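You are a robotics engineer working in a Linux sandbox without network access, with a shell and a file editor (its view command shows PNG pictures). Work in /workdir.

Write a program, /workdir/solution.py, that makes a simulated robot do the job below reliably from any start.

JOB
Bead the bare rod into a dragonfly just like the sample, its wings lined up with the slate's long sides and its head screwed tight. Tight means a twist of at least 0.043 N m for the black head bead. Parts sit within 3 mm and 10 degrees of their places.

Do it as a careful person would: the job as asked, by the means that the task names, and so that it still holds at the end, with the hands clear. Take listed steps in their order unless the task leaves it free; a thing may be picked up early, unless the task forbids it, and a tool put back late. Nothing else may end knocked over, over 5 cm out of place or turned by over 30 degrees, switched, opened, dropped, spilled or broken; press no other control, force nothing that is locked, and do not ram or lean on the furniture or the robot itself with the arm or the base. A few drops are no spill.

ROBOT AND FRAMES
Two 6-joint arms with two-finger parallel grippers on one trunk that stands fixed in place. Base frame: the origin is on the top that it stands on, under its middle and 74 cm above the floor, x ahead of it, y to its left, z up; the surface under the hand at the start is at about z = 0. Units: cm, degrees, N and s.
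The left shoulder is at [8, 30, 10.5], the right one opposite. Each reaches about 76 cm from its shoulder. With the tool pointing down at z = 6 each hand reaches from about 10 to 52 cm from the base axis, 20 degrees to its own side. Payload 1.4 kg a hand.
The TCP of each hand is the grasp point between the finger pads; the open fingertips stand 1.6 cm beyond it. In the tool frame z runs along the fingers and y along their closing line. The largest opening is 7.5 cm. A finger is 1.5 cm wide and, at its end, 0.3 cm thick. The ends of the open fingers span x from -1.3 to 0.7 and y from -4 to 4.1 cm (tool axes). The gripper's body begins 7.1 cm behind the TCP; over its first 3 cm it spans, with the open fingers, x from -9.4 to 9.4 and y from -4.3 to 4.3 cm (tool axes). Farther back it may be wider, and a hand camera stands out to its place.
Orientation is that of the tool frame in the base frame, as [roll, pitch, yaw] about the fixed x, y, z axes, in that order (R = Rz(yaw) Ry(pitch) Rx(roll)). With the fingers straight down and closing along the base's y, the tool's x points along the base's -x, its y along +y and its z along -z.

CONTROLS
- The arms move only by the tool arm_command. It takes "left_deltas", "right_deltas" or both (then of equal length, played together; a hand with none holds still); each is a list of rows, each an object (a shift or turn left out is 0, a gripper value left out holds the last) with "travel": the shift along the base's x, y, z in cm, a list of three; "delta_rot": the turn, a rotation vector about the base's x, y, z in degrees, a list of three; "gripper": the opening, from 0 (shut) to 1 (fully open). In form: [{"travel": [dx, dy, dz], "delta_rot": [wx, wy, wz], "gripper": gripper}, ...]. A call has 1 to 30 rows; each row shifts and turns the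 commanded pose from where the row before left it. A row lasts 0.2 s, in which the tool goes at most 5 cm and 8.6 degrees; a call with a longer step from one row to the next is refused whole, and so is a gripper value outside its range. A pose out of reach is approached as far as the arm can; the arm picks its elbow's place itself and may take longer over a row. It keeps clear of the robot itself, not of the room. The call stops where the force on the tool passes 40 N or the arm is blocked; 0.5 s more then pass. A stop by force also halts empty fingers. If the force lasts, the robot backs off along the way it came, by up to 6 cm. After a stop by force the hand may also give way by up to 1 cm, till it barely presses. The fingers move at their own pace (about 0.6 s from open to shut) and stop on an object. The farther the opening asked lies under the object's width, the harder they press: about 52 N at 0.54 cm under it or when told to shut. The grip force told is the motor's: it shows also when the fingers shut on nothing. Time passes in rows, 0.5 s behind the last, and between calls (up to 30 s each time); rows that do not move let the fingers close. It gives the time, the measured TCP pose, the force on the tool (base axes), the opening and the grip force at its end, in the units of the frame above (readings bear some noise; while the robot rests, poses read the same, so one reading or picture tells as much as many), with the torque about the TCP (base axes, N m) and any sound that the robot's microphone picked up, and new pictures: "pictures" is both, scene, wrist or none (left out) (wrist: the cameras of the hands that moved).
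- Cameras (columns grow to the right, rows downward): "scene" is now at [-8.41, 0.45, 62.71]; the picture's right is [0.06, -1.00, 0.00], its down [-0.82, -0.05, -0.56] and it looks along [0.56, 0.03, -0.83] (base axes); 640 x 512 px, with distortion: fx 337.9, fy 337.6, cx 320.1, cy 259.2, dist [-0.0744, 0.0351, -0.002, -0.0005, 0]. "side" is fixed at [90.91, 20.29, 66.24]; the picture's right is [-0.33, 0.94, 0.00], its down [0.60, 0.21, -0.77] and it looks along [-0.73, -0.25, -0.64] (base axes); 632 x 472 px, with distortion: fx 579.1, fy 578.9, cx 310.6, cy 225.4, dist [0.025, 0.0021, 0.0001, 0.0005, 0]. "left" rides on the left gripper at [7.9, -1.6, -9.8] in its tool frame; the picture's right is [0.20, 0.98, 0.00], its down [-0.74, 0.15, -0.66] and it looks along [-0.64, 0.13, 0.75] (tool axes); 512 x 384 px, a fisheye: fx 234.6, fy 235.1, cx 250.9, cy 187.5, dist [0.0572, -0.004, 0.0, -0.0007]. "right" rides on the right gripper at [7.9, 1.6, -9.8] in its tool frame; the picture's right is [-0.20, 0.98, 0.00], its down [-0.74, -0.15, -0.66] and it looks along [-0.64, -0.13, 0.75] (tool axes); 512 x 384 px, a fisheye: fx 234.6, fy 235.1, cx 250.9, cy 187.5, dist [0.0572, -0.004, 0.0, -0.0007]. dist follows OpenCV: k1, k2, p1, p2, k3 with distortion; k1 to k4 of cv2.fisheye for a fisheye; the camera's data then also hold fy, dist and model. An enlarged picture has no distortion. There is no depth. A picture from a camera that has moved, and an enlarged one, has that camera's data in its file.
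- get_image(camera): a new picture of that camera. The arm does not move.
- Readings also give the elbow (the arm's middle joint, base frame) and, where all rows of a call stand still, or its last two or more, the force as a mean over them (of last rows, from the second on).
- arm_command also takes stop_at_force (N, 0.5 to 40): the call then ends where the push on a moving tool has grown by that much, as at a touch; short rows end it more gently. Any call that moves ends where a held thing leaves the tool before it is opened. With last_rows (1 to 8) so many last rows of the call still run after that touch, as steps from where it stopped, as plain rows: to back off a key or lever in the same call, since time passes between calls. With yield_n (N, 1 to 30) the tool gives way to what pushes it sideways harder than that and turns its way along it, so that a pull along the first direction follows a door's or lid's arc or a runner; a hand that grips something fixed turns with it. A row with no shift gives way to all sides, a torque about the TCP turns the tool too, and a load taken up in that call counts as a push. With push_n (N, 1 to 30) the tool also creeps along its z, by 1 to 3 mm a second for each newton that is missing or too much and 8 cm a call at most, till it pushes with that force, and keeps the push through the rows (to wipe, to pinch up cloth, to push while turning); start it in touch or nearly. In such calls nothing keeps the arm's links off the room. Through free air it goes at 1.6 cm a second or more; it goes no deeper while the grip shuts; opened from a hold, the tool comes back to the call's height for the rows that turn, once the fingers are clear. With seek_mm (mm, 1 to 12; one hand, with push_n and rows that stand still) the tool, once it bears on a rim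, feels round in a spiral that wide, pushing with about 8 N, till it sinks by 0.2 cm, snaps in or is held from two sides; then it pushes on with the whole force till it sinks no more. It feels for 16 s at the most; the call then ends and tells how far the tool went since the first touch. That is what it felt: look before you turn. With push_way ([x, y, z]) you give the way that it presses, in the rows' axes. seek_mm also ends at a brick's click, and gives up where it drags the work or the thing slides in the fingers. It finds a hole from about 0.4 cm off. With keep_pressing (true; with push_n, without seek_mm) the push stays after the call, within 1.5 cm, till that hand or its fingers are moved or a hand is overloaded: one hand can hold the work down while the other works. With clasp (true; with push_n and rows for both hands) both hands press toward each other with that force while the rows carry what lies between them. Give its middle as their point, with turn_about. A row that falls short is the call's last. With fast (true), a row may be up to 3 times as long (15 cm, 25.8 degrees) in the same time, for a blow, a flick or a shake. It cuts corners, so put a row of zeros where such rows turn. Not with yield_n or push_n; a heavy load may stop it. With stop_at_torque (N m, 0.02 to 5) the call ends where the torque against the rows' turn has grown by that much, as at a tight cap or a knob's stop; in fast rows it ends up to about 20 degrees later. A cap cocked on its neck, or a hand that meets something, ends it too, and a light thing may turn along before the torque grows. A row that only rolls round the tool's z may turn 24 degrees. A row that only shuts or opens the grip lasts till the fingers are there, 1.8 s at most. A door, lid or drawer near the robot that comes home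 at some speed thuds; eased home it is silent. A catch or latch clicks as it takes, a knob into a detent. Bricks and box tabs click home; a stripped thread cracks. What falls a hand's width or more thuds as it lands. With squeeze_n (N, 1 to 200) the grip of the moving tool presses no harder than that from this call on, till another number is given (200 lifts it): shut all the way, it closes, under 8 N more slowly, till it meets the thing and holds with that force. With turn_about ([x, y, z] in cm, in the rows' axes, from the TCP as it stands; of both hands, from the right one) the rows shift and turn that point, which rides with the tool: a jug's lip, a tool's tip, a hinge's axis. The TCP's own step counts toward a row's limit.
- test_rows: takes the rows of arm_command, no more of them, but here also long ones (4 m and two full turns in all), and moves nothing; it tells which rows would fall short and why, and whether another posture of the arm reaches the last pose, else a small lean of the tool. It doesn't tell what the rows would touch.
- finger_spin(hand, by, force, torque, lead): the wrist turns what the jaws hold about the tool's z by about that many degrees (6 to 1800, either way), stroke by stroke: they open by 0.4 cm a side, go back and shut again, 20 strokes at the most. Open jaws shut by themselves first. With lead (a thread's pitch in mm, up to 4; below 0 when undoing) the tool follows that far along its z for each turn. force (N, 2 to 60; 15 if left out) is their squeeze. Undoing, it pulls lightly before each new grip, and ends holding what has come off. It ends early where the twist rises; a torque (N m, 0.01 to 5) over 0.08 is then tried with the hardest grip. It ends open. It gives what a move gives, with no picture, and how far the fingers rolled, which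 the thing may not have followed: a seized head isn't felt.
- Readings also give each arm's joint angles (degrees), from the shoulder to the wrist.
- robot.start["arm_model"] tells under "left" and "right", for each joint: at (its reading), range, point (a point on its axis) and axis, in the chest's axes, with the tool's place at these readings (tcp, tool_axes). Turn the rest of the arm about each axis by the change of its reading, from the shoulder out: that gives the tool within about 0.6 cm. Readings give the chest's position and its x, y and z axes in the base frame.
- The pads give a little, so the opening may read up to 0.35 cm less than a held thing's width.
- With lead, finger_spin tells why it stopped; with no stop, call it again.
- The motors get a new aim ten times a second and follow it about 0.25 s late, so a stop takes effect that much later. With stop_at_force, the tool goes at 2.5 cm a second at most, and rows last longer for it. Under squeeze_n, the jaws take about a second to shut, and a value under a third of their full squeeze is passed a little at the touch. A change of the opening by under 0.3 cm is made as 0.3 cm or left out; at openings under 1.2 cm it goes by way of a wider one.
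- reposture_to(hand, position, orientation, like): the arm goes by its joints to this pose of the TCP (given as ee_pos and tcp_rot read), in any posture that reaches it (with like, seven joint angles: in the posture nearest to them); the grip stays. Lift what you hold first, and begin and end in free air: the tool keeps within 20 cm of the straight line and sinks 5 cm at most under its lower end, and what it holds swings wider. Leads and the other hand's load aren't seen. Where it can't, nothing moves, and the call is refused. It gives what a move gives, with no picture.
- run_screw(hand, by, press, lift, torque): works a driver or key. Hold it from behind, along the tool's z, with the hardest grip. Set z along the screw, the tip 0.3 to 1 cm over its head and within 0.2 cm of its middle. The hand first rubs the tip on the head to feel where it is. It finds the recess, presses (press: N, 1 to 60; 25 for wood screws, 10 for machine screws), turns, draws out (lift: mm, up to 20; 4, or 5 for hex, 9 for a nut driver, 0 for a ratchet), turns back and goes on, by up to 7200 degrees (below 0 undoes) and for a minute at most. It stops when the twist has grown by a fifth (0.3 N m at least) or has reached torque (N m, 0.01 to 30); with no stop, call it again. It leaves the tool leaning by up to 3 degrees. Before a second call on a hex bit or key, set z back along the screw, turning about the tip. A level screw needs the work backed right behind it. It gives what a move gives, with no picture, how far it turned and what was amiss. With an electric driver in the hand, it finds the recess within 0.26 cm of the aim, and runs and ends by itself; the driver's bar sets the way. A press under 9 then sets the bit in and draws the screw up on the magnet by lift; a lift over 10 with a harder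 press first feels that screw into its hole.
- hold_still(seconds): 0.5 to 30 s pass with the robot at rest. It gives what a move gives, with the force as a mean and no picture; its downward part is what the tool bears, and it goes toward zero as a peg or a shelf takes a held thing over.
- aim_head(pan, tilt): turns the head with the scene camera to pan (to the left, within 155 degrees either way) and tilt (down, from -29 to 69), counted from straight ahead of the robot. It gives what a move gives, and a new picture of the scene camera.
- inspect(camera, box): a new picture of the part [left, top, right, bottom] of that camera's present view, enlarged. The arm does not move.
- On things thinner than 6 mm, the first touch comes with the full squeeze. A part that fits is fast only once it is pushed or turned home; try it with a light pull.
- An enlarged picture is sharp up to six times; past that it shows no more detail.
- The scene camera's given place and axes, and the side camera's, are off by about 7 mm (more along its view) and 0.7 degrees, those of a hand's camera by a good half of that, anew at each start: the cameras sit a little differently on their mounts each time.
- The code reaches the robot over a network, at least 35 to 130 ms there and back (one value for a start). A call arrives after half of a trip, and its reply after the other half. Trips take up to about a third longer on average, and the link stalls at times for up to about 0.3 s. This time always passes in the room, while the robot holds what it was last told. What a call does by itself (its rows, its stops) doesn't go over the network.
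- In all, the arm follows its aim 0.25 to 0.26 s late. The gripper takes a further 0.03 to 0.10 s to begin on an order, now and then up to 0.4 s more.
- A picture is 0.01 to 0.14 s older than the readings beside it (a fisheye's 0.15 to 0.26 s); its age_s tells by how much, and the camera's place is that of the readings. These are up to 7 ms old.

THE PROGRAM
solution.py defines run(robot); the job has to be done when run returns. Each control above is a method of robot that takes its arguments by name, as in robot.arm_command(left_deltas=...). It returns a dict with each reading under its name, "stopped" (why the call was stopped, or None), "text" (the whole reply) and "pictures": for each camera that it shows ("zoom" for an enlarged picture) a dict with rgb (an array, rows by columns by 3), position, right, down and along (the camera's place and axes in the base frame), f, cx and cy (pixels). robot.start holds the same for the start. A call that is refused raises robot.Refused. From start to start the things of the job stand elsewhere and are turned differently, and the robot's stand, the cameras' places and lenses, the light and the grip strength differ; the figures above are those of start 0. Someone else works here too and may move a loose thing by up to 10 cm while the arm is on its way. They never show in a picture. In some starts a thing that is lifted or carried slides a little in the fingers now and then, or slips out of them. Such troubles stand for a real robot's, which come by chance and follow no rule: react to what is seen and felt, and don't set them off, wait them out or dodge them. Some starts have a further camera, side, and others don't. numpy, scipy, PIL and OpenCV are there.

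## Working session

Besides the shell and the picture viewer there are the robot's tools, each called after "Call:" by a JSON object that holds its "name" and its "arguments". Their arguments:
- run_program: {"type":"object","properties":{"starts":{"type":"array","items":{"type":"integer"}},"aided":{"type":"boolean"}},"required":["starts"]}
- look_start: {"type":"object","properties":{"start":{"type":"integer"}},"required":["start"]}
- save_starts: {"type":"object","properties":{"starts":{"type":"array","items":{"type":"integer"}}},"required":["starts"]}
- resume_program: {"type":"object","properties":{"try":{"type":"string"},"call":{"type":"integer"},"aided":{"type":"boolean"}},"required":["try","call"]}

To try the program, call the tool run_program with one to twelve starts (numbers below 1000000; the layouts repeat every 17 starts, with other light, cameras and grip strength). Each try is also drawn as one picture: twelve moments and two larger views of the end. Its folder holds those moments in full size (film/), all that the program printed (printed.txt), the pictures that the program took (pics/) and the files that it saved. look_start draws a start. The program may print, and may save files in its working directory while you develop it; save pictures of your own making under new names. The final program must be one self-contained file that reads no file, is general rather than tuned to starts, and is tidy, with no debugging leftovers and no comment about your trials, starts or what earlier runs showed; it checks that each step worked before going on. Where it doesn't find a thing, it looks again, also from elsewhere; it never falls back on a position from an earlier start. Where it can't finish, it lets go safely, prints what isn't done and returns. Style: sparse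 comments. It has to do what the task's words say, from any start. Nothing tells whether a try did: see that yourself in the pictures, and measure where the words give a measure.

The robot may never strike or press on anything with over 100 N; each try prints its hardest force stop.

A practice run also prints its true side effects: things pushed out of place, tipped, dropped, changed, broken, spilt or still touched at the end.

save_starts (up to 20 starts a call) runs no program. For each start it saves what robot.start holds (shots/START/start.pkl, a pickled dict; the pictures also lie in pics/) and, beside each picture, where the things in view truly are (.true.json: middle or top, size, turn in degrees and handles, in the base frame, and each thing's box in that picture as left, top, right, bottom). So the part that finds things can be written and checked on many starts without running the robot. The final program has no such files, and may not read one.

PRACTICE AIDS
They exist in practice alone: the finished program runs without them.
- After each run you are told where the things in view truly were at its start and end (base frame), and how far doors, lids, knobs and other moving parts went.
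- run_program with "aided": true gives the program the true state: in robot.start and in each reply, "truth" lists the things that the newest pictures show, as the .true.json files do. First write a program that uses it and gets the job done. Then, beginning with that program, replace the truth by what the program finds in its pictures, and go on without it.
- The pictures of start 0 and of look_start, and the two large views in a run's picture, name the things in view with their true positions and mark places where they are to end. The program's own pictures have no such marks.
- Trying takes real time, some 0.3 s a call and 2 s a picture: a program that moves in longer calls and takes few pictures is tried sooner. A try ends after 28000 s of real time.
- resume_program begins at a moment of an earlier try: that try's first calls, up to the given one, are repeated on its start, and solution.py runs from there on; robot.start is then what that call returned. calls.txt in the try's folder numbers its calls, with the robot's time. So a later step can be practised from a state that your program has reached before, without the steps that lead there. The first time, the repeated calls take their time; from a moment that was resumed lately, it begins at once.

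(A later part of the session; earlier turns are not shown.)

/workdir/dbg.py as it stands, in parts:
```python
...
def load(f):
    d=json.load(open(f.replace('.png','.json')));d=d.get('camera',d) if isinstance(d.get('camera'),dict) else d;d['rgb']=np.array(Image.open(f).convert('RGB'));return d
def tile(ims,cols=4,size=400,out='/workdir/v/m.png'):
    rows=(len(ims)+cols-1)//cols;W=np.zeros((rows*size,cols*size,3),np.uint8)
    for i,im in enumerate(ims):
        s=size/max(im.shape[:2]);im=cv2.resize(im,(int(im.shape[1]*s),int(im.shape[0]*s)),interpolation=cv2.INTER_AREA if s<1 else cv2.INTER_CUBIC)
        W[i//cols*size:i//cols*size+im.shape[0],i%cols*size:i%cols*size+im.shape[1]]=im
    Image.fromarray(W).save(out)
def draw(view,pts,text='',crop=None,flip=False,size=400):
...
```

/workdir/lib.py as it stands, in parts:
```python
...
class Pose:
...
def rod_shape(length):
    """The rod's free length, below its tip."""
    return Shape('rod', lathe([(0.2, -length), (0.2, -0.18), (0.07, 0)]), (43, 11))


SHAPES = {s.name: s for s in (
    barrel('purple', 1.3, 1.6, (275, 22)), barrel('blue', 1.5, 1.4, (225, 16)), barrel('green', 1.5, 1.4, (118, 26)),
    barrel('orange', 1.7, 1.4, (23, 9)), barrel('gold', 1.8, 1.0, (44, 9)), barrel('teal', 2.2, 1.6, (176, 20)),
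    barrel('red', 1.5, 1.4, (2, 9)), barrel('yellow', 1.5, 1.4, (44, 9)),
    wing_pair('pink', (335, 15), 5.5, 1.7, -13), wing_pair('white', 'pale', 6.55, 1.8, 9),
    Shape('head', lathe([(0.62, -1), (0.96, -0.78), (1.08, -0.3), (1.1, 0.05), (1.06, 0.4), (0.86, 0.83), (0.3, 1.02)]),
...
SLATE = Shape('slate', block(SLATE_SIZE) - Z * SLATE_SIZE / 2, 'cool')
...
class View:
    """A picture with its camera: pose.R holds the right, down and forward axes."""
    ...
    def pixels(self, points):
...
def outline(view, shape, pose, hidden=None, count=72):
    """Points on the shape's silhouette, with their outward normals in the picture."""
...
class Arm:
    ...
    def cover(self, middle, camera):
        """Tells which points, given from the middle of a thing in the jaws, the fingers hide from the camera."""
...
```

Call:
{"name": "run_program", "arguments": {"starts": [0,12,13], "aided": true}}

```text
start 0: the program ran to its end; ended at 308 s after 243 calls; force stops 0; side effects: dfly blue is still touched; picture: runs/015_start0/film.png
truly, at the start (base frame, cm): slate rod stand middle [37.5, 5.5, 9.5], turned 0.0 degrees; purple bead middle [34.8, 16.5, 1.8], turned -140.0 degrees; blue bead middle [30.2, 15.1, 1.7], turned 86.0 degrees; green bead middle [15.2, -8.9, 0.7], turned 28.0 degrees; blue bead middle [20.8, -9.1, 0.7], turned -78.0 degrees; green bead middle [30.1, -5.1, 1.7], turned 141.0 degrees; orange bead middle [28.3, 9.4, 1.7], turned -74.0 degrees; gold spacer bead middle [30.6, 23.4, 0.5], turned 61.0 degrees; pink wing pair middle [20.5, 10.5, 2.4], turned 0.0 degrees; large teal bead middle [11.3, 6.5, 1.8], turned 95.0 degrees; white wing pair middle [20.5, 16.0, 3.5], turned 0.0 degrees; gold spacer bead middle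 [57.0, -9.4, 0.5], turned -136.0 degrees; black head bead middle [49.8, -7.9, 2.0], turned 129.0 degrees; sample dragonfly middle [54.0, 15.5, 10.2], turned 0.0 degrees; cream bead board middle [37.5, 6.5, 1.5], turned 0.0 degrees; yellow bead middle [54.0, 4.0, 1.7], turned 0.0 degrees
truly, at the end (base frame, cm): slate rod stand middle [37.5, 5.5, 9.5], turned 0.0 degrees; purple bead middle [37.5, 5.5, 3.6], turned -143.0 degrees; blue bead middle [37.5, 5.5, 5.1], turned 72.0 degrees; green bead middle [37.5, 5.4, 6.5], turned 64.0 degrees; blue bead middle [22.3, -33.2, 23.8], turned -92.0 degrees; green bead middle [30.1, -5.1, 1.7], turned 141.0 degrees; orange bead middle [28.3, 9.4, 1.7], turned -74.0 degrees; gold spacer bead middle [30.6, 23.4, 0.5], turned 61.0 degrees; pink wing pair middle [20.5, 10.5, 2.4], turned 0.0 degrees; large teal bead middle [11.3, 6.5, 1.8], turned 95.0 degrees; white wing pair middle [20.5, 16.0, 3.5], turned 0.0 degrees; gold spacer bead middle [57.0, -9.4, 0.5], turned -136.0 degrees; black head bead middle [49.8, -7.9, 2.0], turned 129.0 degrees; red bead middle [22.0, -1.5, 1.7], turned 0.0 degrees; cream bead board middle [37.5, 6.5, 1.5], turned 0.0 degrees; sample dragonfly middle [54.0, 15.5, 10.2], turned 0.0 degrees
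Setback: the left arm was held up: out of reach.
Setback: the right arm was held up: out of reach.
Setback: the rod is not where it was.
time [307.6, 243] done 3

start 12: the program ran to its end; ended at 566 s after 405 calls; force stops 0; side effects: none; picture: runs/015_start12/film.png
truly, at the start (base frame, cm): slate rod stand middle [39.9, 5.3, 9.5], turned 0.0 degrees; purple bead middle [46.9, 12.4, 1.8], turned -116.0 degrees; blue bead middle [36.4, 17.5, 1.7], turned -91.0 degrees; green bead middle [16.3, -5.1, 1.7], turned 14.0 degrees; blue bead middle [25.2, -8.0, 1.7], turned 63.0 degrees; green bead middle [53.6, -7.7, 1.7], turned -25.0 degrees; orange bead middle [31.1, 7.8, 1.7], turned 161.0 degrees; gold spacer bead middle [17.8, 1.5, 1.5], turned 118.0 degrees; pink wing pair middle [22.9, 10.3, 2.4], turned 0.0 degrees; large teal bead middle [37.0, -7.3, 1.8], turned -108.0 degrees; white wing pair middle [22.9, 15.8, 3.5], turned 0.0 degrees; gold spacer bead middle [57.8, -2.0, 1.5], turned -132.0 degrees; black head bead middle [41.9, -2.7, 2.0], turned 0.0 degrees; sample dragonfly middle [56.4, 15.2, 10.2], turned 0.0 degrees; cream bead board middle [39.9, 6.3, 1.5], turned 0.0 degrees; yellow bead middle [56.4, 3.7, 1.7], turned 0.0 degrees
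truly, at the end (base frame, cm): slate rod stand middle [39.9, 5.3, 9.5], turned 0.0 degrees; purple bead middle [39.9, 5.3, 3.6], turned -51.0 degrees; blue bead middle [39.8, 5.3, 7.9], turned -113.0 degrees; green bead middle [39.8, 5.3, 6.5], turned 66.0 degrees; blue bead middle [39.9, 5.2, 5.1], turned 78.0 degrees; green bead middle [39.9, 5.2, 9.3], turned -11.0 degrees; orange bead middle [41.4, 4.6, 3.6], turned 176.0 degrees; gold spacer bead middle [17.8, 1.5, 1.5], turned 118.0 degrees; pink wing pair middle [22.9, 10.3, 2.4], turned 0.0 degrees; large teal bead middle [37.0, -7.3, 1.8], turned -108.0 degrees; white wing pair middle [22.9, 15.8, 3.5], turned 0.0 degrees; gold spacer bead middle [57.8, -2.0, 1.5], turned -132.0 degrees; black head bead middle [41.9, -2.7, 2.0], turned 0.0 degrees; red bead middle [24.4, -1.7, 1.7], turned 0.0 degrees; cream bead board middle [39.9, 6.3, 1.5], turned 0.0 degrees; sample dragonfly middle [56.4, 15.2, 10.2], turned 0.0 degrees
Setback: the orange bead did not go on the rod.
Setback: the right arm was held up: out of reach.
Setback: the right arm was held up: out of reach.
time [566.0, 405] done 5

start 13: the program ran to its end; ended at 767 s after 608 calls; force stops 0; side effects: dfly orange is still touched; picture: runs/015_start13/film.png
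truly, at the start (base frame, cm): slate rod stand middle [38.6, 4.5, 9.5], turned 0.0 degrees; purple bead middle [59.6, 8.2, 1.8], turned 88.0 degrees; blue bead middle [42.7, 23.8, 0.7], turned -150.0 degrees; green bead middle [21.5, -12.0, 0.7], turned 63.0 degrees; blue bead middle [26.8, -5.4, 1.7], turned 42.0 degrees; green bead middle [62.1, 2.7, 1.7], turned -18.0 degrees; orange bead middle [28.2, 5.4, 1.7], turned -130.0 degrees; gold spacer bead middle [32.6, 18.5, 1.5], turned -175.0 degrees; pink wing pair middle [35.6, 12.1, 2.2], turned 168.0 degrees; large teal bead middle [36.0, -4.3, 1.8], turned -127.0 degrees; white wing pair middle [21.7, 15.1, 3.5], turned 0.0 degrees; gold spacer bead middle [30.8, -4.2, 1.5], turned -11.0 degrees; black head bead middle [40.7, -5.9, 2.0], turned 101.0 degrees; sample dragonfly middle [55.2, 14.3, 10.2], turned 0.0 degrees; cream bead board middle [38.6, 5.5, 1.5], turned 0.0 degrees; yellow bead middle [55.1, 2.8, 1.7], turned 0.0 degrees
truly, at the end (base frame, cm): slate rod stand middle [38.6, 4.4, 9.5], turned 0.0 degrees; purple bead middle [38.6, 4.4, 3.6], turned 99.0 degrees; blue bead middle [38.6, 4.5, 5.1], turned 37.0 degrees; green bead middle [38.6, 4.4, 9.3], turned 67.0 degrees; blue bead middle [38.6, 4.4, 7.9], turned 72.0 degrees; green bead middle [38.6, 4.5, 6.5], turned -44.0 degrees; orange bead middle [22.8, -32.9, 23.9], turned 128.0 degrees; gold spacer bead middle [32.6, 18.5, 1.5], turned -175.0 degrees; pink wing pair middle [35.6, 12.1, 2.2], turned 168.0 degrees; large teal bead middle [36.0, -4.3, 1.8], turned -127.0 degrees; white wing pair middle [21.7, 15.1, 3.5], turned 0.0 degrees; gold spacer bead middle [30.8, -4.2, 1.5], turned -11.0 degrees; black head bead middle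 [40.7, -5.9, 2.0], turned 101.0 degrees; red bead middle [23.1, -2.5, 1.7], turned 0.0 degrees; cream bead board middle [38.6, 5.4, 1.5], turned 0.0 degrees; sample dragonfly middle [55.2, 14.3, 10.2], turned 0.0 degrees
Setback: the purple bead could not be lined up with the rod.
Setback: it is not clear how the blue bead lies.
Setback: the right arm was held up: out of reach.
Setback: the orange bead could not be lined up with the rod.
time [766.8, 608] done 5
```

```bash
cd /workdir; cut -c1-190 runs/015_start0/log.txt | head -60; grep -n -i "reach" runs/015_start0/calls.txt | cut -c1-500 | head; sed -n 20,22p runs/015_start0/calls.txt | cut -c1-300; ls runs/015_start0/pics | head -5
```

```text
10#19 survey [36.63  6.88  2.8 ]z[0. 0. 1.]x0 ['pu', 'bl', 'gr', 'bl', 'gr', 'or', 'go', 'pi', 'te', 'wh', 'go', 'he'] pink[20.1 11.9  2.8]t0s1.2 yellow[53.1  5.5  1.7]t0s1.2 orange[27.7 10.
22#21 find_tip  L -> None [-0.29 -0.36  0.61]
26#23 find_tip  R -> None [ 1.63 -0.74 -0.38]
26#23 choose_grasp  purple[34.94 17.43  1.7 ]z[-0.01 -0.01  1.  ]x0s1.02 0.00 -> G(0.0 r purple az58 t35 sl0 w3.0) 
36#27 examine R purple[34.94 17.43  1.7 ]z[-0.01 -0.01  1.  ]x0s1.02 -> [34.84 16.35  2.07]z[0.01 0.   1.  ]x-0 TRUE purple [34.8, 16.5, 1.8] y-140.0 t0
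41#32 close_in R purple [34.87 16.35  2.07]z[0. 0. 1.]x-0 [-0.28 -0.44  1.13]z[ 0.31  0.48 -0.82]x-122 -> [35.15 16.67  1.9 ]z[0. 0. 1.]x-0 corner [35.05 16.47  1.29] lean [ 0.2  -0.2  -0.14
48#36 look_at_load R 10 -> None purple[ 0.03 -0.14  1.38]z[-0.54 -0.05 -0.84]x-118s1.00 w1.16
60#39 find_tip  L -> None [-0.79  0.19  1.01]
60#39 choose_yaw  R -> 357.00 [48.72 32.51 43.07 71.75 89.4  -5.76] 
66#41 look_at_load R 6 -> None purple[ 0.17 -0.05  1.22]z[-0.61  0.01 -0.8 ]x-118s1.00 w1.16
66#42 find_tip  R -> None [ 1.18 -0.57 -0.44]
68#45 measure_gap  R -> [0.4  0.37 0.65] ax[0.04 0.02] TRUE slate [37.5, 5.5, 9.5] y0.0 t0 | purple [37.9, 5.8, 19.5] y-145.0 t2
71#49 measure_gap  R -> None ax[0.1  0.03] TRUE slate [37.5, 5.5, 9.5] y0.0 t0 | purple [37.5, 5.5, 19.3] y-146.0 t2
71#50 look_at_load R 10 -> None purple[ 0.09 -0.06  1.38]z[-0.69  0.01 -0.72]x-116s1.00 w1.16
71#51 find_tip  L -> None [-0.73  0.09  0.81]
71#52 find_tip  R -> None [ 0.58 -0.96 -0.07]
76#57 measure_gap  R -> None ax[0.04 0.04] TRUE slate [37.5, 5.5, 9.5] y0.0 t0 | purple [37.3, 5.2, 20.1] y-146.0 t6
76#58 look_at_load R 10 -> None purple[ 0.09 -0.04  1.37]z[-0.69 -0.01 -0.72]x-115s1.00 w1.16
76#59 find_tip  L -> None [-0.68  0.06  0.82]
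76#60 find_tip  R -> None [ 0.67 -0.93 -0.07]
82#65 measure_gap  R -> None ax[0.06 0.03] TRUE slate [37.5, 5.5, 9.5] y0.0 t0 | purple [37.5, 5.3, 20.1] y-146.0 t6
82#66 look_at_load R 10 -> None purple[ 0.11 -0.16  1.36]z[-0.69 -0.02 -0.73]x-116s1.00 w1.16
82#67 find_tip  L -> None [-0.64  0.04  0.78]
82#68 find_tip  R -> None [ 0.68 -0.85 -0.1 ]
85#72 measure_gap  R -> None ax[0.03 0.01] TRUE slate [37.5, 5.5, 9.5] y0.0 t0 | purple [37.4, 5.4, 20.2] y-146.0 t6
85#73 look_at_load R 10 -> None purple[ 0.03 -0.09  1.49]z[-0.75  0.02 -0.67]x-115s1.00 w1.16
85#74 find_tip  L -> None [-0.61  0.01  0.77]
85#75 find_tip  R -> None [ 0.69 -0.78 -0.14]
85#77 measure_gap  R -> None ax[0.06 0.09] TRUE slate [37.5, 5.5, 9.5] y0.0 t0 | purple [37.4, 5.4, 20.1] y-146.0 t6
85#78 look_at_load R 10 -> None purple[ 0.25 -0.    1.11]z[-0.64  0.01 -0.77]x-118s1.00 w1.16
85#79 find_tip  L -> None [-0.59 -0.03  0.76]
85#80 find_tip  R -> None [ 0.73 -0.74 -0.15]
89#83 measure_gap  R -> None ax[-0.01 -0.1 ] TRUE slate [37.5, 5.5, 9.5] y0.0 t0 | purple [37.6, 5.6, 20.1] y-145.0 t7
89#84 look_at_load R 10 -> None purple[0.31 0.01 1.04]z[-0.66 -0.   -0.75]x-118s1.00 w1.16
89#85 find_tip  L -> None [-0.56 -0.06  0.74]
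89#86 find_tip  R -> None [ 0.78 -0.72 -0.14]
93#90 measure_gap  R -> None ax[ 0.04 -0.03] TRUE slate [37.5, 5.5, 9.5] y0.0 t0 | purple [37.7, 5.7, 20.0] y-146.0 t7
93#91 look_at_load R 10 -> None purple[0.3  0.01 1.04]z[-0.66 -0.   -0.75]x-117s1.00 w1.16
93#92 find_tip  L -> None [-0.55 -0.1   0.69]
93#93 find_tip  R -> None [ 0.81 -0.69 -0.14]
100#100 measure_gap  R -> [0.36 0.38 1.09] ax[ 0.01 -0.09] TRUE slate [37.5, 5.5, 9.5] y0.0 t0 | purple [37.7, 5.8, 20.0] y-146.0 t7
105#105 measure_gap  R -> [-0.08  0.03  0.35] ax[-0.01  0.  ] TRUE slate [37.5, 5.5, 9.5] y0.0 t0 | purple [37.4, 5.5, 19.1] y-146.0 t5
108#107 HEARD  thud
110#109 is_threaded  L -> True TRUE slate [37.5, 5.5, 9.5] y0.0 t0 | purple [37.5, 5.5, 3.6] y-143.0 t0
110#109 choose_grasp  blue[30.34 16.    1.6 ]z[-0.01 -0.    1.  ]x0s1.16 0.00 -> G(0.1 l blue az-25 t35 sl0 w3.2) 
110#109 choose_grasp  blue[20.9 -8.3  0.6]z[-0.    0.01  1.  ]x0s1.02 0.00 -> G(0.0 l blue az-70 t35 sl0 w3.2) 
114#112 examine L blue[30.34 16.    1.6 ]z[-0.01 -0.    1.  ]x0s1.16 -> [29.56 14.57  1.81]z[0.07 0.04 1.  ]x-0 TRUE blue [30.2, 15.1, 1.7] y86.0 t0 | blue [20.8, -9.1, 0.7] y-78.0 t0
119#116 close_in L blue [29.8  14.7   1.81]z[0.01 0.01 1.  ]x0 [-0.47  0.22  1.23]z[ 0.52 -0.25 -0.82]x155 -> [29.8  14.7   1.81]z[0.01 0.01 1.  ]x0 corner [29.59 14.82  1.23] lean [-2.41 -2
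125#120 look_at_load L 10 -> None blue[0.25 0.06 1.41]z[-0.64 -0.07 -0.77]x148s1.00 w1.34
128#122 find_tip  R -> None [ 0.58 -1.06 -0.25]
128#122 choose_yaw  L -> 354.00 [35.6   2.02 83.99 55.93 86.75  6.96] 
131#124 look_at_load L 6 -> None blue[0.2  0.02 1.49]z[-0.63 -0.02 -0.78]x149s1.00 w1.34
131#125 find_tip  L -> None [-0.58 -0.73  0.47]
134#128 measure_gap  L -> [-0.76  0.43  1.48] ax[ 0.01 -0.  ] TRUE slate [37.5, 5.5, 9.5] y0.0 t0 | blue [36.7, 5.8, 20.2] y80.0 t5 | blue [20.8, -9.1, 0.7] y-78.0 t0
137#132 measure_gap  L -> [-0.02 -0.18  0.52] ax[0.01 0.01] TRUE slate [37.5, 5.5, 9.5] y0.0 t0 | blue [37.4, 5.3, 19.3] y80.0 t4 | blue [20.8, -9.1, 0.7] y-78.0 t0
140#136 measure_gap  L -> [0.01 0.05 0.46] ax[ 0.01 -0.02] TRUE slate [37.5, 5.5, 9.5] y0.0 t0 | blue [37.5, 5.5, 19.2] y79.0 t5 | blue [20.8, -9.1, 0.7] y-78.0 t0
143#138 HEARD  thud
145#140 is_threaded  R -> True TRUE slate [37.5, 5.5, 9.5] y0.0 t0 | blue [37.5, 5.5, 5.1] y72.0 t0 | blue [20.8, -9.1, 0.7] y-78.0 t0
145#140 choose_grasp  green[30.14 -4.26  1.62]z[ 0. -0.  1.]x-0s1.17 0.00 -> G(0.0 l green az-53 t35 sl0 w3.2) 
145#140 choose_grasp  green[15.34 -8.11  0.63]z[-0.01  0.    1.  ]x0s1.02 0.00 -> G(0.2 l green az-82 t35 sl0 w3.2) 
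20 21.5 s arm_command
21 21.5 s inspect
22 26.5 s arm_command
000_left.json
000_left.png
000_right.json
000_right.png
000_scene.json
```

```bash
cd /workdir && cat > show.py <<'E'
import sys,glob,dbg,numpy as np
from PIL import Image
ims=[]
for arg in sys.argv[1:]:
    run,calls=arg.split(':');n,s=run.split('_');d=f'/workdir/runs/{int(n):03d}_start{s}'
    for c in calls.split(','):
        a,_,b=c.partition('-')
        for k in range(int(a),int(b or a)+1): ims+=[np.array(Image.open(f)) for f in sorted(glob.glob(f'{d}/dbg/{k:04d}_*'))]
ims=ims[:20];dbg.tile(ims,4 if len(ims)<13 else 5,360 if len(ims)<13 else 310)
E
python show.py 15_0:27-32,36,41-50,78; ls runs/015_start0/pics | sed -n 8,14p;ls runs/015_start0/pics | tail -3; du -sh runs/015_start13; df -h . | tail -1; grep -n "!!" runs/015_start*/log.txt | cut -c1-200
```

```text
000_side.png
001_zoom.json
001_zoom.png
002_zoom.json
002_zoom.png
003_zoom.json
003_zoom.png
270_zoom.png
273_zoom.json
273_zoom.png
100M	runs/015_start13
/dev/vda        252G  2.3G   79G   3% /
runs/015_start0/log.txt:84:297#241 find_tip  L !! the rod is not where it was
```

View /workdir/v/m.png

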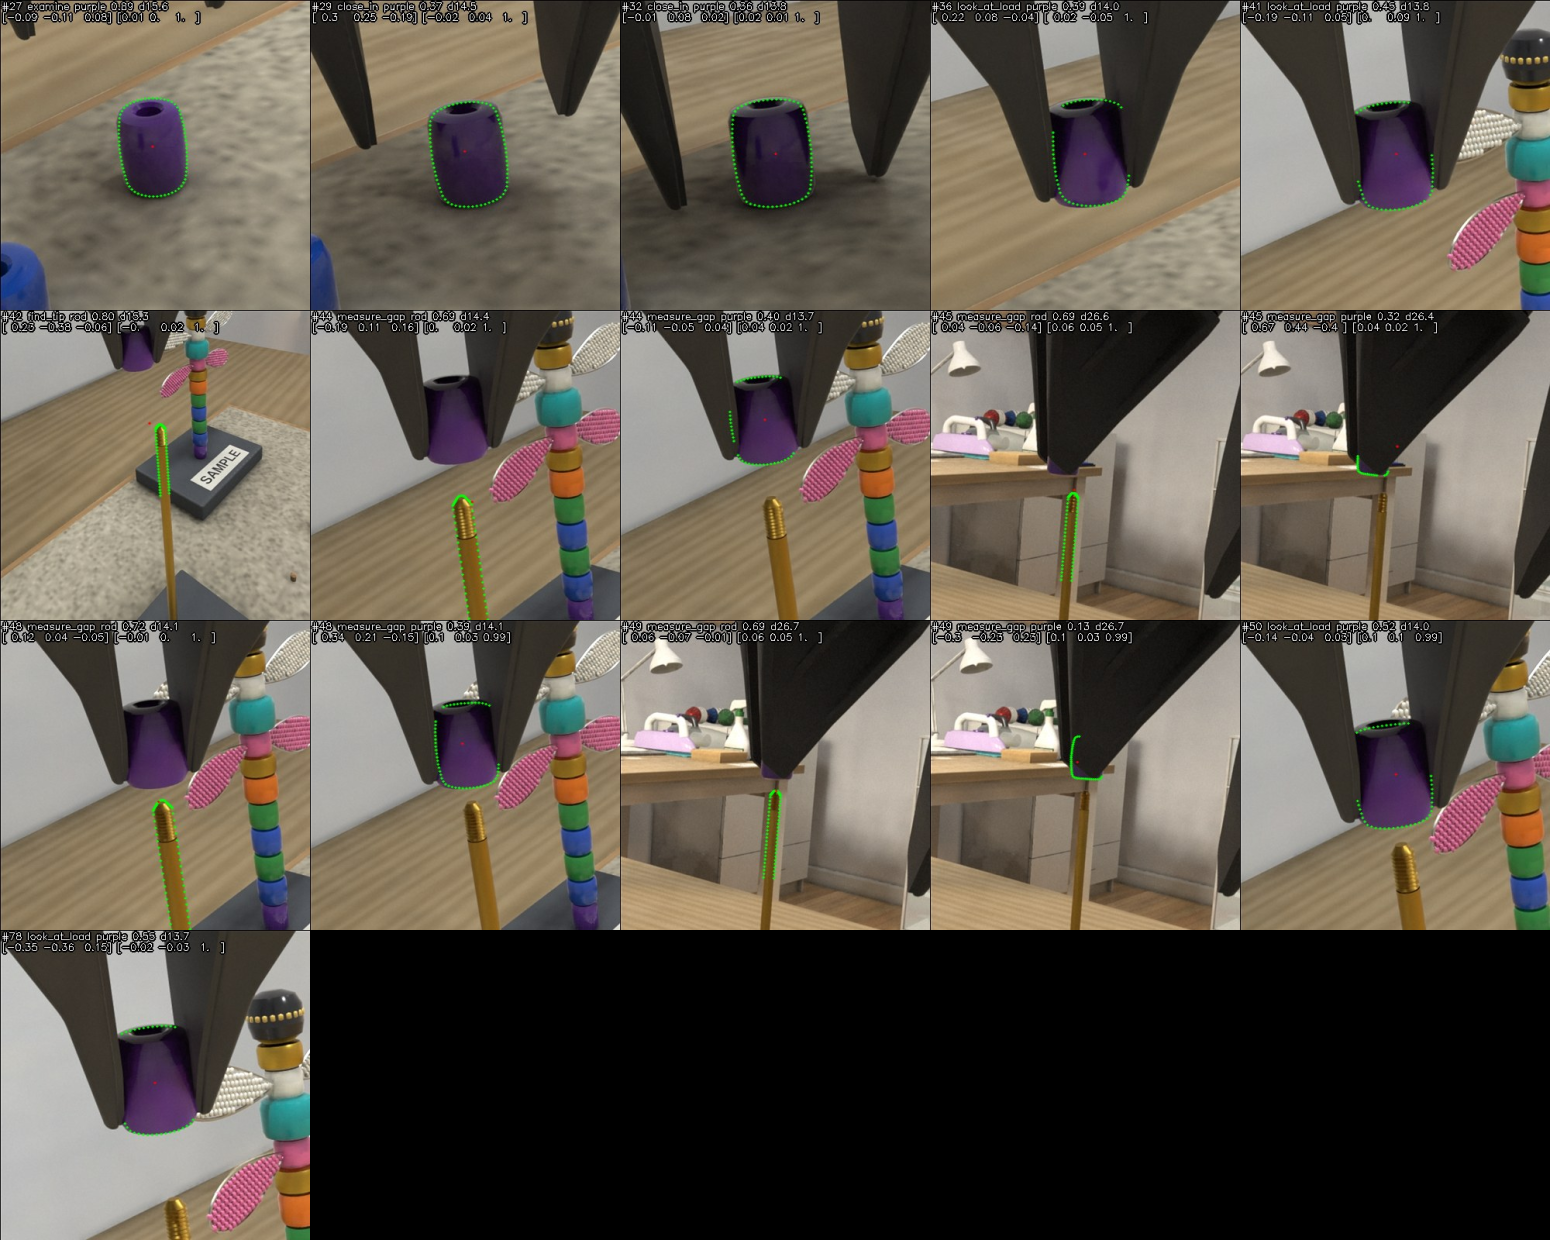

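```bash
cd /workdir && tail -n +61 runs/015_start0/log.txt | cut -c1-130 | grep -v "examine\|close_in\|look_at"; echo; grep -v "examine\|close_in\|look_at" runs/015_start12/log.txt | tail -22 | sed 's/TRUE slate//' | cut -c1-160; echo;  grep "examine. *. blue" runs/015_start13/log.txt | cut -c1-130
```

```text
162#152 find_tip  R -> None [ 0.68 -0.82 -0.1 ]
162#152 choose_yaw  L -> 48.00 [36.03 16.49 63.41 72.54 86.46  4.88] 
168#155 find_tip  L -> None [ 0.32 -0.98 -0.05]
170#158 measure_gap  L -> [-0.52 -0.04  1.59] ax[ 0.03 -0.  ] TRUE slate [37.5, 5.5, 9.5] y0.0 t0 | green [37.0, 5.4, 20.3] y75.0 
173#162 measure_gap  L -> [0.04 0.01 0.33] ax[ 0.05 -0.05] TRUE slate [37.5, 5.5, 9.5] y0.0 t0 | green [37.6, 5.4, 19.1] y75.0 t5 
178#166 is_threaded  R -> True TRUE slate [37.5, 5.5, 9.5] y0.0 t0 | green [37.5, 5.5, 6.5] y65.0 t0 | green [30.1, -5.1, 1.7] y14
178#166 choose_grasp  blue[20.9 -8.3  0.6]z[-0.    0.01  1.  ]x0s1.02 0.00 -> G(0.1 l blue az-80 t35 sl0 w3.2) 
195#183 survey [37.24  6.09  2.8 ]z[0. 0. 1.]x0 ['pu', 'bl', 'gr', 'bl', 'gr', 'or', 'go', 'pi', 'te', 'wh', 'go', 'he'] pink[20.7
195#183 choose_grasp  blue[20.87 -8.55  0.61]z[-0.    0.01  1.  ]x0s1.01 1.00 -> G(0.7 l blue az-96 t28 sl0 w3.2) 
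257#218 touch_down L 2 -> True 
260#220 set_down  L -> None 
260#220 choose_grasp  blue[36.35 15.87  1.39]z[ 0.13 -0.12  0.98]x69s1.00 1.00 -> G(20.9 r blue az76 t40 sl0 w3.2) 
297#241 find_tip  L !! the rod is not where it was
308#243 end

332#251 measure_gap  R -> [-0.04 -0.11  0.2 ] ax[-0.02 -0.01]  [39.9, 5.3, 9.5] y0.0 t0 | blue [39.8, 5.2, 18.9] y-111.0 t6 | blue [39.9, 5.2, 5.1] y78.0 t0
335#253 HEARD  thud
337#255 is_threaded  L -> True  [39.9, 5.3, 9.5] y0.0 t0 | blue [39.8, 5.3, 7.9] y-113.0 t0 | blue [39.9, 5.2, 5.1] y78.0 t0
337#255 choose_grasp  green[53.63 -8.4   1.64]z[ 0. -0.  1.]x-0s1.20 0.00 -> G(0.0 r green az29 t35 sl0 w3.2) 
352#267 find_tip  L -> None [ 0.44 -0.42  1.72]
352#267 choose_yaw  R -> 18.00 [47.83 31.25 42.54 68.39 90.29  0.16] 
357#270 find_tip  R -> None [-0.22  1.8   1.45]
359#273 measure_gap  R -> [-0.52 -0.19  1.16] ax[0.01 0.02]  [39.9, 5.3, 9.5] y0.0 t0 | green [39.8, 5.3, 6.5] y66.0 t0 | green [39.5, 5.2, 19.9] y-9.0 t2
368#281 measure_gap  R -> [ 0.22 -0.08  0.56] ax[0.01 0.06]  [39.9, 5.3, 9.5] y0.0 t0 | green [39.8, 5.3, 6.5] y66.0 t0 | green [40.1, 5.2, 19.2] y-10.0 t1
370#284 measure_gap  R -> [-0.02 -0.1   0.34] ax[0.02 0.06]  [39.9, 5.3, 9.5] y0.0 t0 | green [39.8, 5.3, 6.5] y66.0 t0 | green [39.9, 5.3, 19.0] y-9.0 t1
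375#288 is_threaded  L -> True  [39.9, 5.3, 9.5] y0.0 t0 | green [39.8, 5.3, 6.5] y66.0 t0 | green [39.9, 5.2, 9.3] y-11.0 t0
375#288 choose_grasp  orange[31.25  7.35  1.61]z[-0. -0.  1.]x-0s1.21 0.00 -> G(0.0 r orange az52 t35 sl0 w3.4) 
397#306 find_tip  L -> None [ 0.52 -0.48  1.64]
397#306 choose_yaw  R -> 351.00 [47.14 26.62 52.21 60.57 89.87  6.12] 
401#309 find_tip  R -> None [0.05 1.93 1.37]
403#312 measure_gap  R -> [-0.16 -0.02  1.37] ax[-0.01  0.01]  [39.9, 5.3, 9.5] y0.0 t0 | orange [39.8, 5.3, 20.1] y154.0 t5
408#317 measure_gap  R -> [ 0.05 -0.    0.56] ax[0.   0.03]  [39.9, 5.3, 9.5] y0.0 t0 | orange [40.0, 5.3, 19.3] y154.0 t4
411#319 HEARD  thud
413#321 is_threaded  L -> False  [39.9, 5.3, 9.5] y0.0 t0 | orange [41.4, 4.6, 3.6] y176.0 t90
423#336 survey [39.8   4.76  2.8 ]z[0. 0. 1.]x-1 ['pu', 'bl', 'gr', 'bl', 'gr', 'or', 'go', 'pi', 'te', 'wh', 'go', 'he'] pink[23.1 10.   2.8]t0s1.3 red[24.4 -2
494#377 survey [39.78  4.76  2.8 ]z[0. 0. 1.]x-1 ['pu', 'bl', 'gr', 'bl', 'gr', 'or', 'go', 'pi', 'te', 'wh', 'go', 'he'] pink[23.1 10.   2.8]t0s1.3 red[24.4 -2
566#405 end

202#198 examine L blue[43.41 23.73  0.68]z[-0.48  0.87 -0.02]x30s0.83 -> [42.61 23.94  1.12]z[-0.5   0.83 -0.26]x39 TRUE blue [42.
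253#229 examine L blue[38.03 27.92  1.36]z[-0.   -0.21  0.98]x122s1.00 -> [39.57 29.03  0.93]z[0.49 0.87 0.08]x-27 TRUE blue [39.1
260#232 examine L blue[38.03 27.92  0.75]z[-0.49 -0.87 -0.08]x-27s1.00 -> [38.82 30.   -1.22]z[-0.86  0.51  0.01]x58 TRUE blue [39
269#235 examine L blue[38.03 27.92  0.75]z[ 0.86 -0.51 -0.01]x58s1.00 -> [39.23 29.2   1.61]z[0.53 0.85 0.02]x-31 TRUE blue [39.1,
277#238 examine L blue[38.03 27.92  0.75]z[0.53 0.85 0.02]x-31s1.00 -> [38.75 29.63  0.13]z[-0.83  0.56 -0.  ]x57 TRUE blue [39.1,
300#256 examine L blue[39.81 28.87  0.68]z[ 0.68  0.73 -0.02]x-46s1.06 -> [39.61 28.53  1.45]z[0.51 0.85 0.14]x-26 TRUE blue [39.1
352#289 examine L blue[36.05 25.95  1.16]z[-0.01 -0.27  0.96]x-61s1.00 -> [36.16 26.29  1.04]z[ 0.03 -0.04  1.  ]x0 TRUE blue [36.
460#373 examine L blue[27.32 -5.44  1.64]z[ 0. -0.  1.]x0s1.23 -> [25.91 -6.89  3.12]z[0.   0.06 1.  ]x0 TRUE blue [38.6, 4.5, 5.1
```

```bash
cd /workdir && python show.py 15_12:316,317 15_0:241 15_13:197,198,229,231,232,238,600-603; grep "243\|24[0-9]#\|25[0-3]#\|2[0-3][0-9]#" runs/015_start13/log.txt | cut -c1-150; sed -n 166,168p runs/015_start0/calls.txt;  sed -n 183,186p runs/015_start0/calls.txt; grep "^2[0-9][0-9]#" runs/015_start0/log.txt | cut -c1-170
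```

```text
202#198 examine L blue[43.41 23.73  0.68]z[-0.48  0.87 -0.02]x30s0.83 -> [42.61 23.94  1.12]z[-0.5   0.83 -0.26]x39 TRUE blue [42.7, 23.8, 0.7] y-150.
216#210 close_in L blue [42.61 23.94  1.12]z[-0.5   0.83 -0.26]x39 [-0.33  0.6   1.11]z[ 0.34 -0.61 -0.72]x119 -> [42.57 23.8   1.14]z[-0.5   0.83 -0.
223#214 look_at_load L 10 -> None blue[0.42 0.06 1.21]z[ 0.77 -0.08 -0.63]x104s1.00 w1.36
231#217 look_at_load L 10 -> None blue[ 0.73 -0.01  0.79]z[ 0.67 -0.12 -0.73]x105s1.00 w1.36
242#224 touch_down L 2 -> True 
246#226 set_down  L -> None 
246#226 choose_grasp  blue[27.32 -5.46  1.64]z[ 0.01 -0.    1.  ]x0s1.22 0.00 -> G(0.0 l blue az-59 t35 sl0 w3.2) 
246#226 choose_grasp  blue[38.03 27.92  1.36]z[-0.   -0.21  0.98]x122s1.00 0.00 -> G(2.5 l blue az-41 t28 sl0 w3.2) 
253#229 examine L blue[38.03 27.92  1.36]z[-0.   -0.21  0.98]x122s1.00 -> [39.57 29.03  0.93]z[0.49 0.87 0.08]x-27 TRUE blue [39.1, 28.9, 0.7] y-38.0 
253#229 choose_grasp  blue[27.32 -5.46  1.64]z[ 0.01 -0.    1.  ]x0s1.22 0.00 -> G(0.0 l blue az-59 t35 sl0 w3.2) 
253#229 choose_grasp  blue[38.03 27.92  0.75]z[-0.49 -0.87 -0.08]x-27s1.00 0.00 -> G(7.8 l blue az60 t-32 sl0 w3.2) 
166 178.3 s inspect
167 183.1 s arm_command
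168 184.0 s arm_command
183 196.7 s inspect
184 208.7 s arm_command
185 208.8 s inspect
186 209.0 s inspect
209#186 examine L blue[20.87 -8.55  0.61]z[-0.    0.01  1.  ]x0s1.01 -> [20.13 -9.33  1.16]z[ 0.03 -0.03  1.  ]x0 TRUE blue [37.5, 5.5, 5.1] y72.0 t0 | blue [20.8, -9.1, 
234#206 close_in L blue [20.18 -9.37  1.17]z[ 0.02 -0.02  1.  ]x1 [0.04 0.38 1.27]z[-0.05 -0.47 -0.88]x84 -> [20.31 -9.23  0.93]z[ 0.02 -0.02  1.  ]x1 corner [20.56 -9.4 
241#210 look_at_load L 10 -> None blue[ 1.07 -0.02  1.1 ]z[-0.38 -0.03 -0.92]x85s1.00 w1.33
247#212 look_at_load L 10 -> None blue[0.85 0.01 1.54]z[-0.52 -0.06 -0.85]x88s1.00 w1.33
257#218 touch_down L 2 -> True 
260#220 set_down  L -> None 
260#220 choose_grasp  blue[36.35 15.87  1.39]z[ 0.13 -0.12  0.98]x69s1.00 1.00 -> G(20.9 r blue az76 t40 sl0 w3.2) 
272#224 examine R blue[36.35 15.87  1.39]z[ 0.13 -0.12  0.98]x69s1.00 -> [36.41 12.96  1.76]z[ 0.01 -0.01  1.  ]x-0 TRUE blue [37.5, 5.5, 5.1] y72.0 t0 | blue [36.1, 12.9
285#235 close_in R blue [36.41 12.96  1.76]z[ 0.01 -0.01  1.  ]x-0 [-0.15 -0.6   1.11]z[ 0.15  0.62 -0.77]x-104 -> [36.41 12.96  1.76]z[ 0.01 -0.01  1.  ]x-0 corner [36.3
292#239 look_at_load R 10 -> None blue[ 0.12 -0.08  1.46]z[-0.67  0.04 -0.74]x-103s1.00 w1.42
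297#241 find_tip  L !! the rod is not where it was
```

View /workdir/v/m.png

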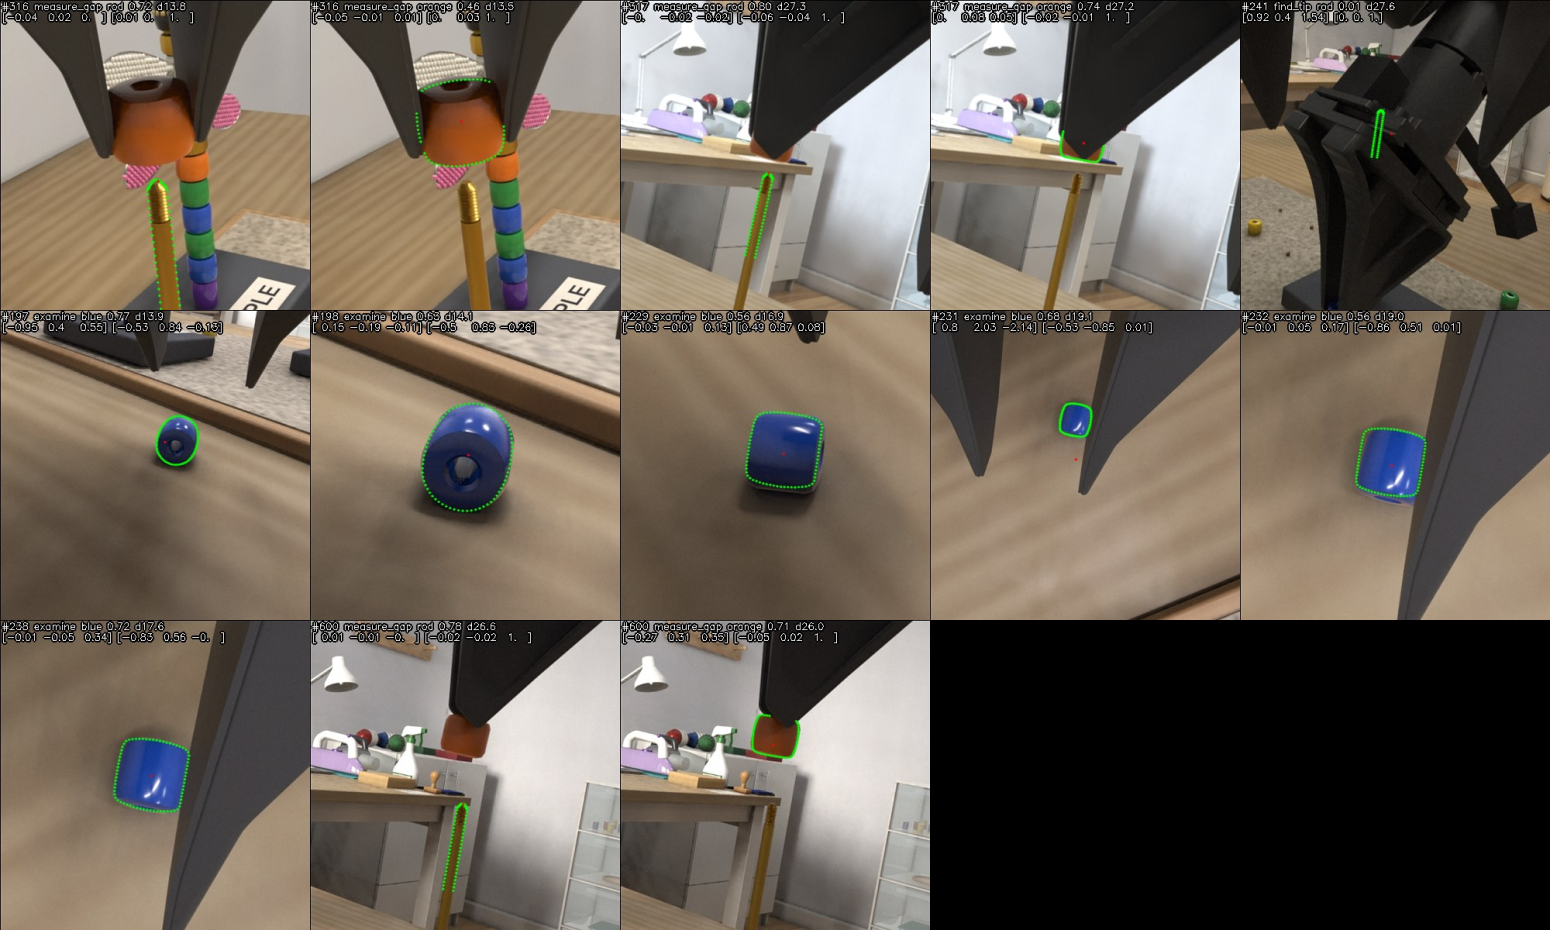

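```bash
cd /workdir && cat > fits.py <<'E'
from lib import *
import dbg,pickle,glob,functools
def rd(run):
    n,s=run.split('_');return f'/workdir/runs/{int(n):03d}_start{s}'
@functools.cache
def picmap(run):
    m={};k=0
    for l in open(rd(run)+'/calls.txt'):
        w=l.split()
        if w and w[0].isdigit() and w[3] in('inspect','aim_head','get_image'):k+=1;m[int(w[0])]=k
    return m
def view_of(run,call,pose=None):
    return View(dbg.load(f'{rd(run)}/pics/{picmap(run)[call]:03d}_zoom.png'),pose)
class F: pass
def fits(run):
    f=open(rd(run)+'/fits.pkl','rb')
    while True:
        try:r=pickle.load(f)
        except EOFError:return
        x=F();x.fn,x.call,cam,n,h,g,x.args,x.hid,p,x.score,x.caller=r[:11]
        x.shape=rod_shape(h) if n=='rod' else SHAPES.get(n,SLATE);x.cam,x.guess,x.pose=Pose(*cam),Pose(*g),Pose(*p);x.run=run
        x.view=lambda x=x:view_of(run,x.call,x.cam)
        x.hidden=None
        if x.hid:
            a=F();a.tool=x.tool=Pose(*x.hid[:2]);a.width=x.width=x.hid[2];x.hidden=Arm.cover(a,*x.hid[3:])
        yield x
E
python - <<'E'
import sys;sys.path.insert(0,'/workdir')
from fits import *
ims=[]
for run,calls in(('15_13',(600,235,599)),('15_0',(27,)),('15_12',(316,))):
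  for x in fits(run):
    if x.call in calls and x.shape.name!='rod':
        v=x.view();ims.append(dbg.draw(v,[v.pixels(outline(v,x.shape,x.pose)[0])],f'{x.call} {x.score:.2f}',crop=1.3,flip=True,size=450))
for x in fits('15_12'):
    if x.fn=='identify' and x.shape.name=='orange':
        v=x.view();ims.append(dbg.draw(v,[v.pixels(outline(v,x.shape,x.pose)[0])],f'{x.call} {x.score:.2f}',crop=1.3,flip=True,size=450));break
dbg.tile(ims,3,450)
E
tail -12 runs/015_start13/log.txt | cut -c1-150; grep "orange" runs/015_start13/log.txt | grep look_at | head -4 | cut -c1-150
```

```text
658#520 measure_gap  R -> [0.47 0.2  1.63] ax[-0.01  0.  ] TRUE slate [38.6, 4.4, 9.5] y0.0 t0 | orange [39.0, 4.7, 20.4] y179.0 t6
667#528 measure_gap  R -> [0.25 0.38 1.83] ax[-0.02 -0.01] TRUE slate [38.6, 4.4, 9.5] y0.0 t0 | orange [38.8, 4.9, 20.6] y-180.0 t6
676#536 measure_gap  R -> [0.16 0.14 0.77] ax[-0.01  0.01] TRUE slate [38.6, 4.4, 9.5] y0.0 t0 | orange [38.7, 4.8, 19.7] y-180.0 t6
685#544 measure_gap  R -> [0.08 0.3  1.23] ax[-0.02  0.01] TRUE slate [38.6, 4.4, 9.5] y0.0 t0 | orange [38.7, 4.8, 19.9] y-179.0 t6
694#552 measure_gap  R -> [0.22 0.23 1.32] ax[-0.01  0.02] TRUE slate [38.6, 4.4, 9.5] y0.0 t0 | orange [38.8, 4.8, 20.2] y180.0 t6
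703#560 measure_gap  R -> [0.36 0.43 1.52] ax[-0.03 -0.  ] TRUE slate [38.6, 4.4, 9.5] y0.0 t0 | orange [38.9, 5.0, 20.4] y180.0 t7
712#568 measure_gap  R -> [-0.18  0.68  1.39] ax[ 0.   -0.01] TRUE slate [38.6, 4.4, 9.5] y0.0 t0 | orange [38.5, 5.2, 20.2] y-178.0 t6
721#576 measure_gap  R -> [0.52 0.24 1.15] ax[-0.09 -0.03] TRUE slate [38.6, 4.4, 9.5] y0.0 t0 | orange [39.1, 4.7, 19.9] y-179.0 t6
730#584 measure_gap  R -> [0.24 0.3  1.35] ax[0.04 0.04] TRUE slate [38.6, 4.4, 9.5] y0.0 t0 | orange [38.9, 4.9, 20.2] y180.0 t3
739#592 measure_gap  R -> [0.22 0.34 0.72] ax[0.05 0.06] TRUE slate [38.6, 4.4, 9.5] y0.0 t0 | orange [38.8, 4.9, 19.5] y-178.0 t3
748#600 measure_gap  R -> [0.18 0.18 1.76] ax[0.03 0.04] TRUE slate [38.6, 4.4, 9.5] y0.0 t0 | orange [38.8, 4.7, 20.6] y-179.0 t4
767#608 end
574#457 look_at_load R 10 -> None orange[ 0.22 -0.08  1.39]z[-0.48  0.01 -0.87]x-124s1.00 w1.6
637#504 look_at_load R 10 -> None orange[ 0.87 -0.02  1.89]z[-0.71  0.04 -0.7 ]x-109s1.00 w1.6
646#508 look_at_load R 6 -> None orange[ 0.78 -0.05  2.05]z[-0.69  0.07 -0.72]x-111s1.00 w1.6Traceback (most recent call last):
  File "<stdin>", line 7, in <module>
  File "/workdir/fits.py", line 22, in <lambda>
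    x.view=lambda x=x:view_of(run,x.call,x.cam)
                      ~~~~~~~^^^^^^^^^^^^^^^^^^
  File "/workdir/fits.py", line 13, in view_of
    return View(dbg.load(f'{rd(run)}/pics/{picmap(run)[call]:03d}_zoom.png'),pose)
                ~~~~~~~~^^^^^^^^^^^^^^^^^^^^^^^^^^^^^^^^^^^^^^^^^^^^^^^^^^^^
  File "/workdir/dbg.py", line 5, in load
    d=json.load(open(f.replace('.png','.json')));d=d.get('camera',d) if isinstance(d.get('camera'),dict) else d;d['rgb']=np.array(Image.open(f).convert('RGB'));return d
                ~~~~^^^^^^^^^^^^^^^^^^^^^^^^^^^
FileNotFoundError: [Errno 2] No such file or directory: '/workdir/runs/015_start13/pics/125_zoom.json'
```

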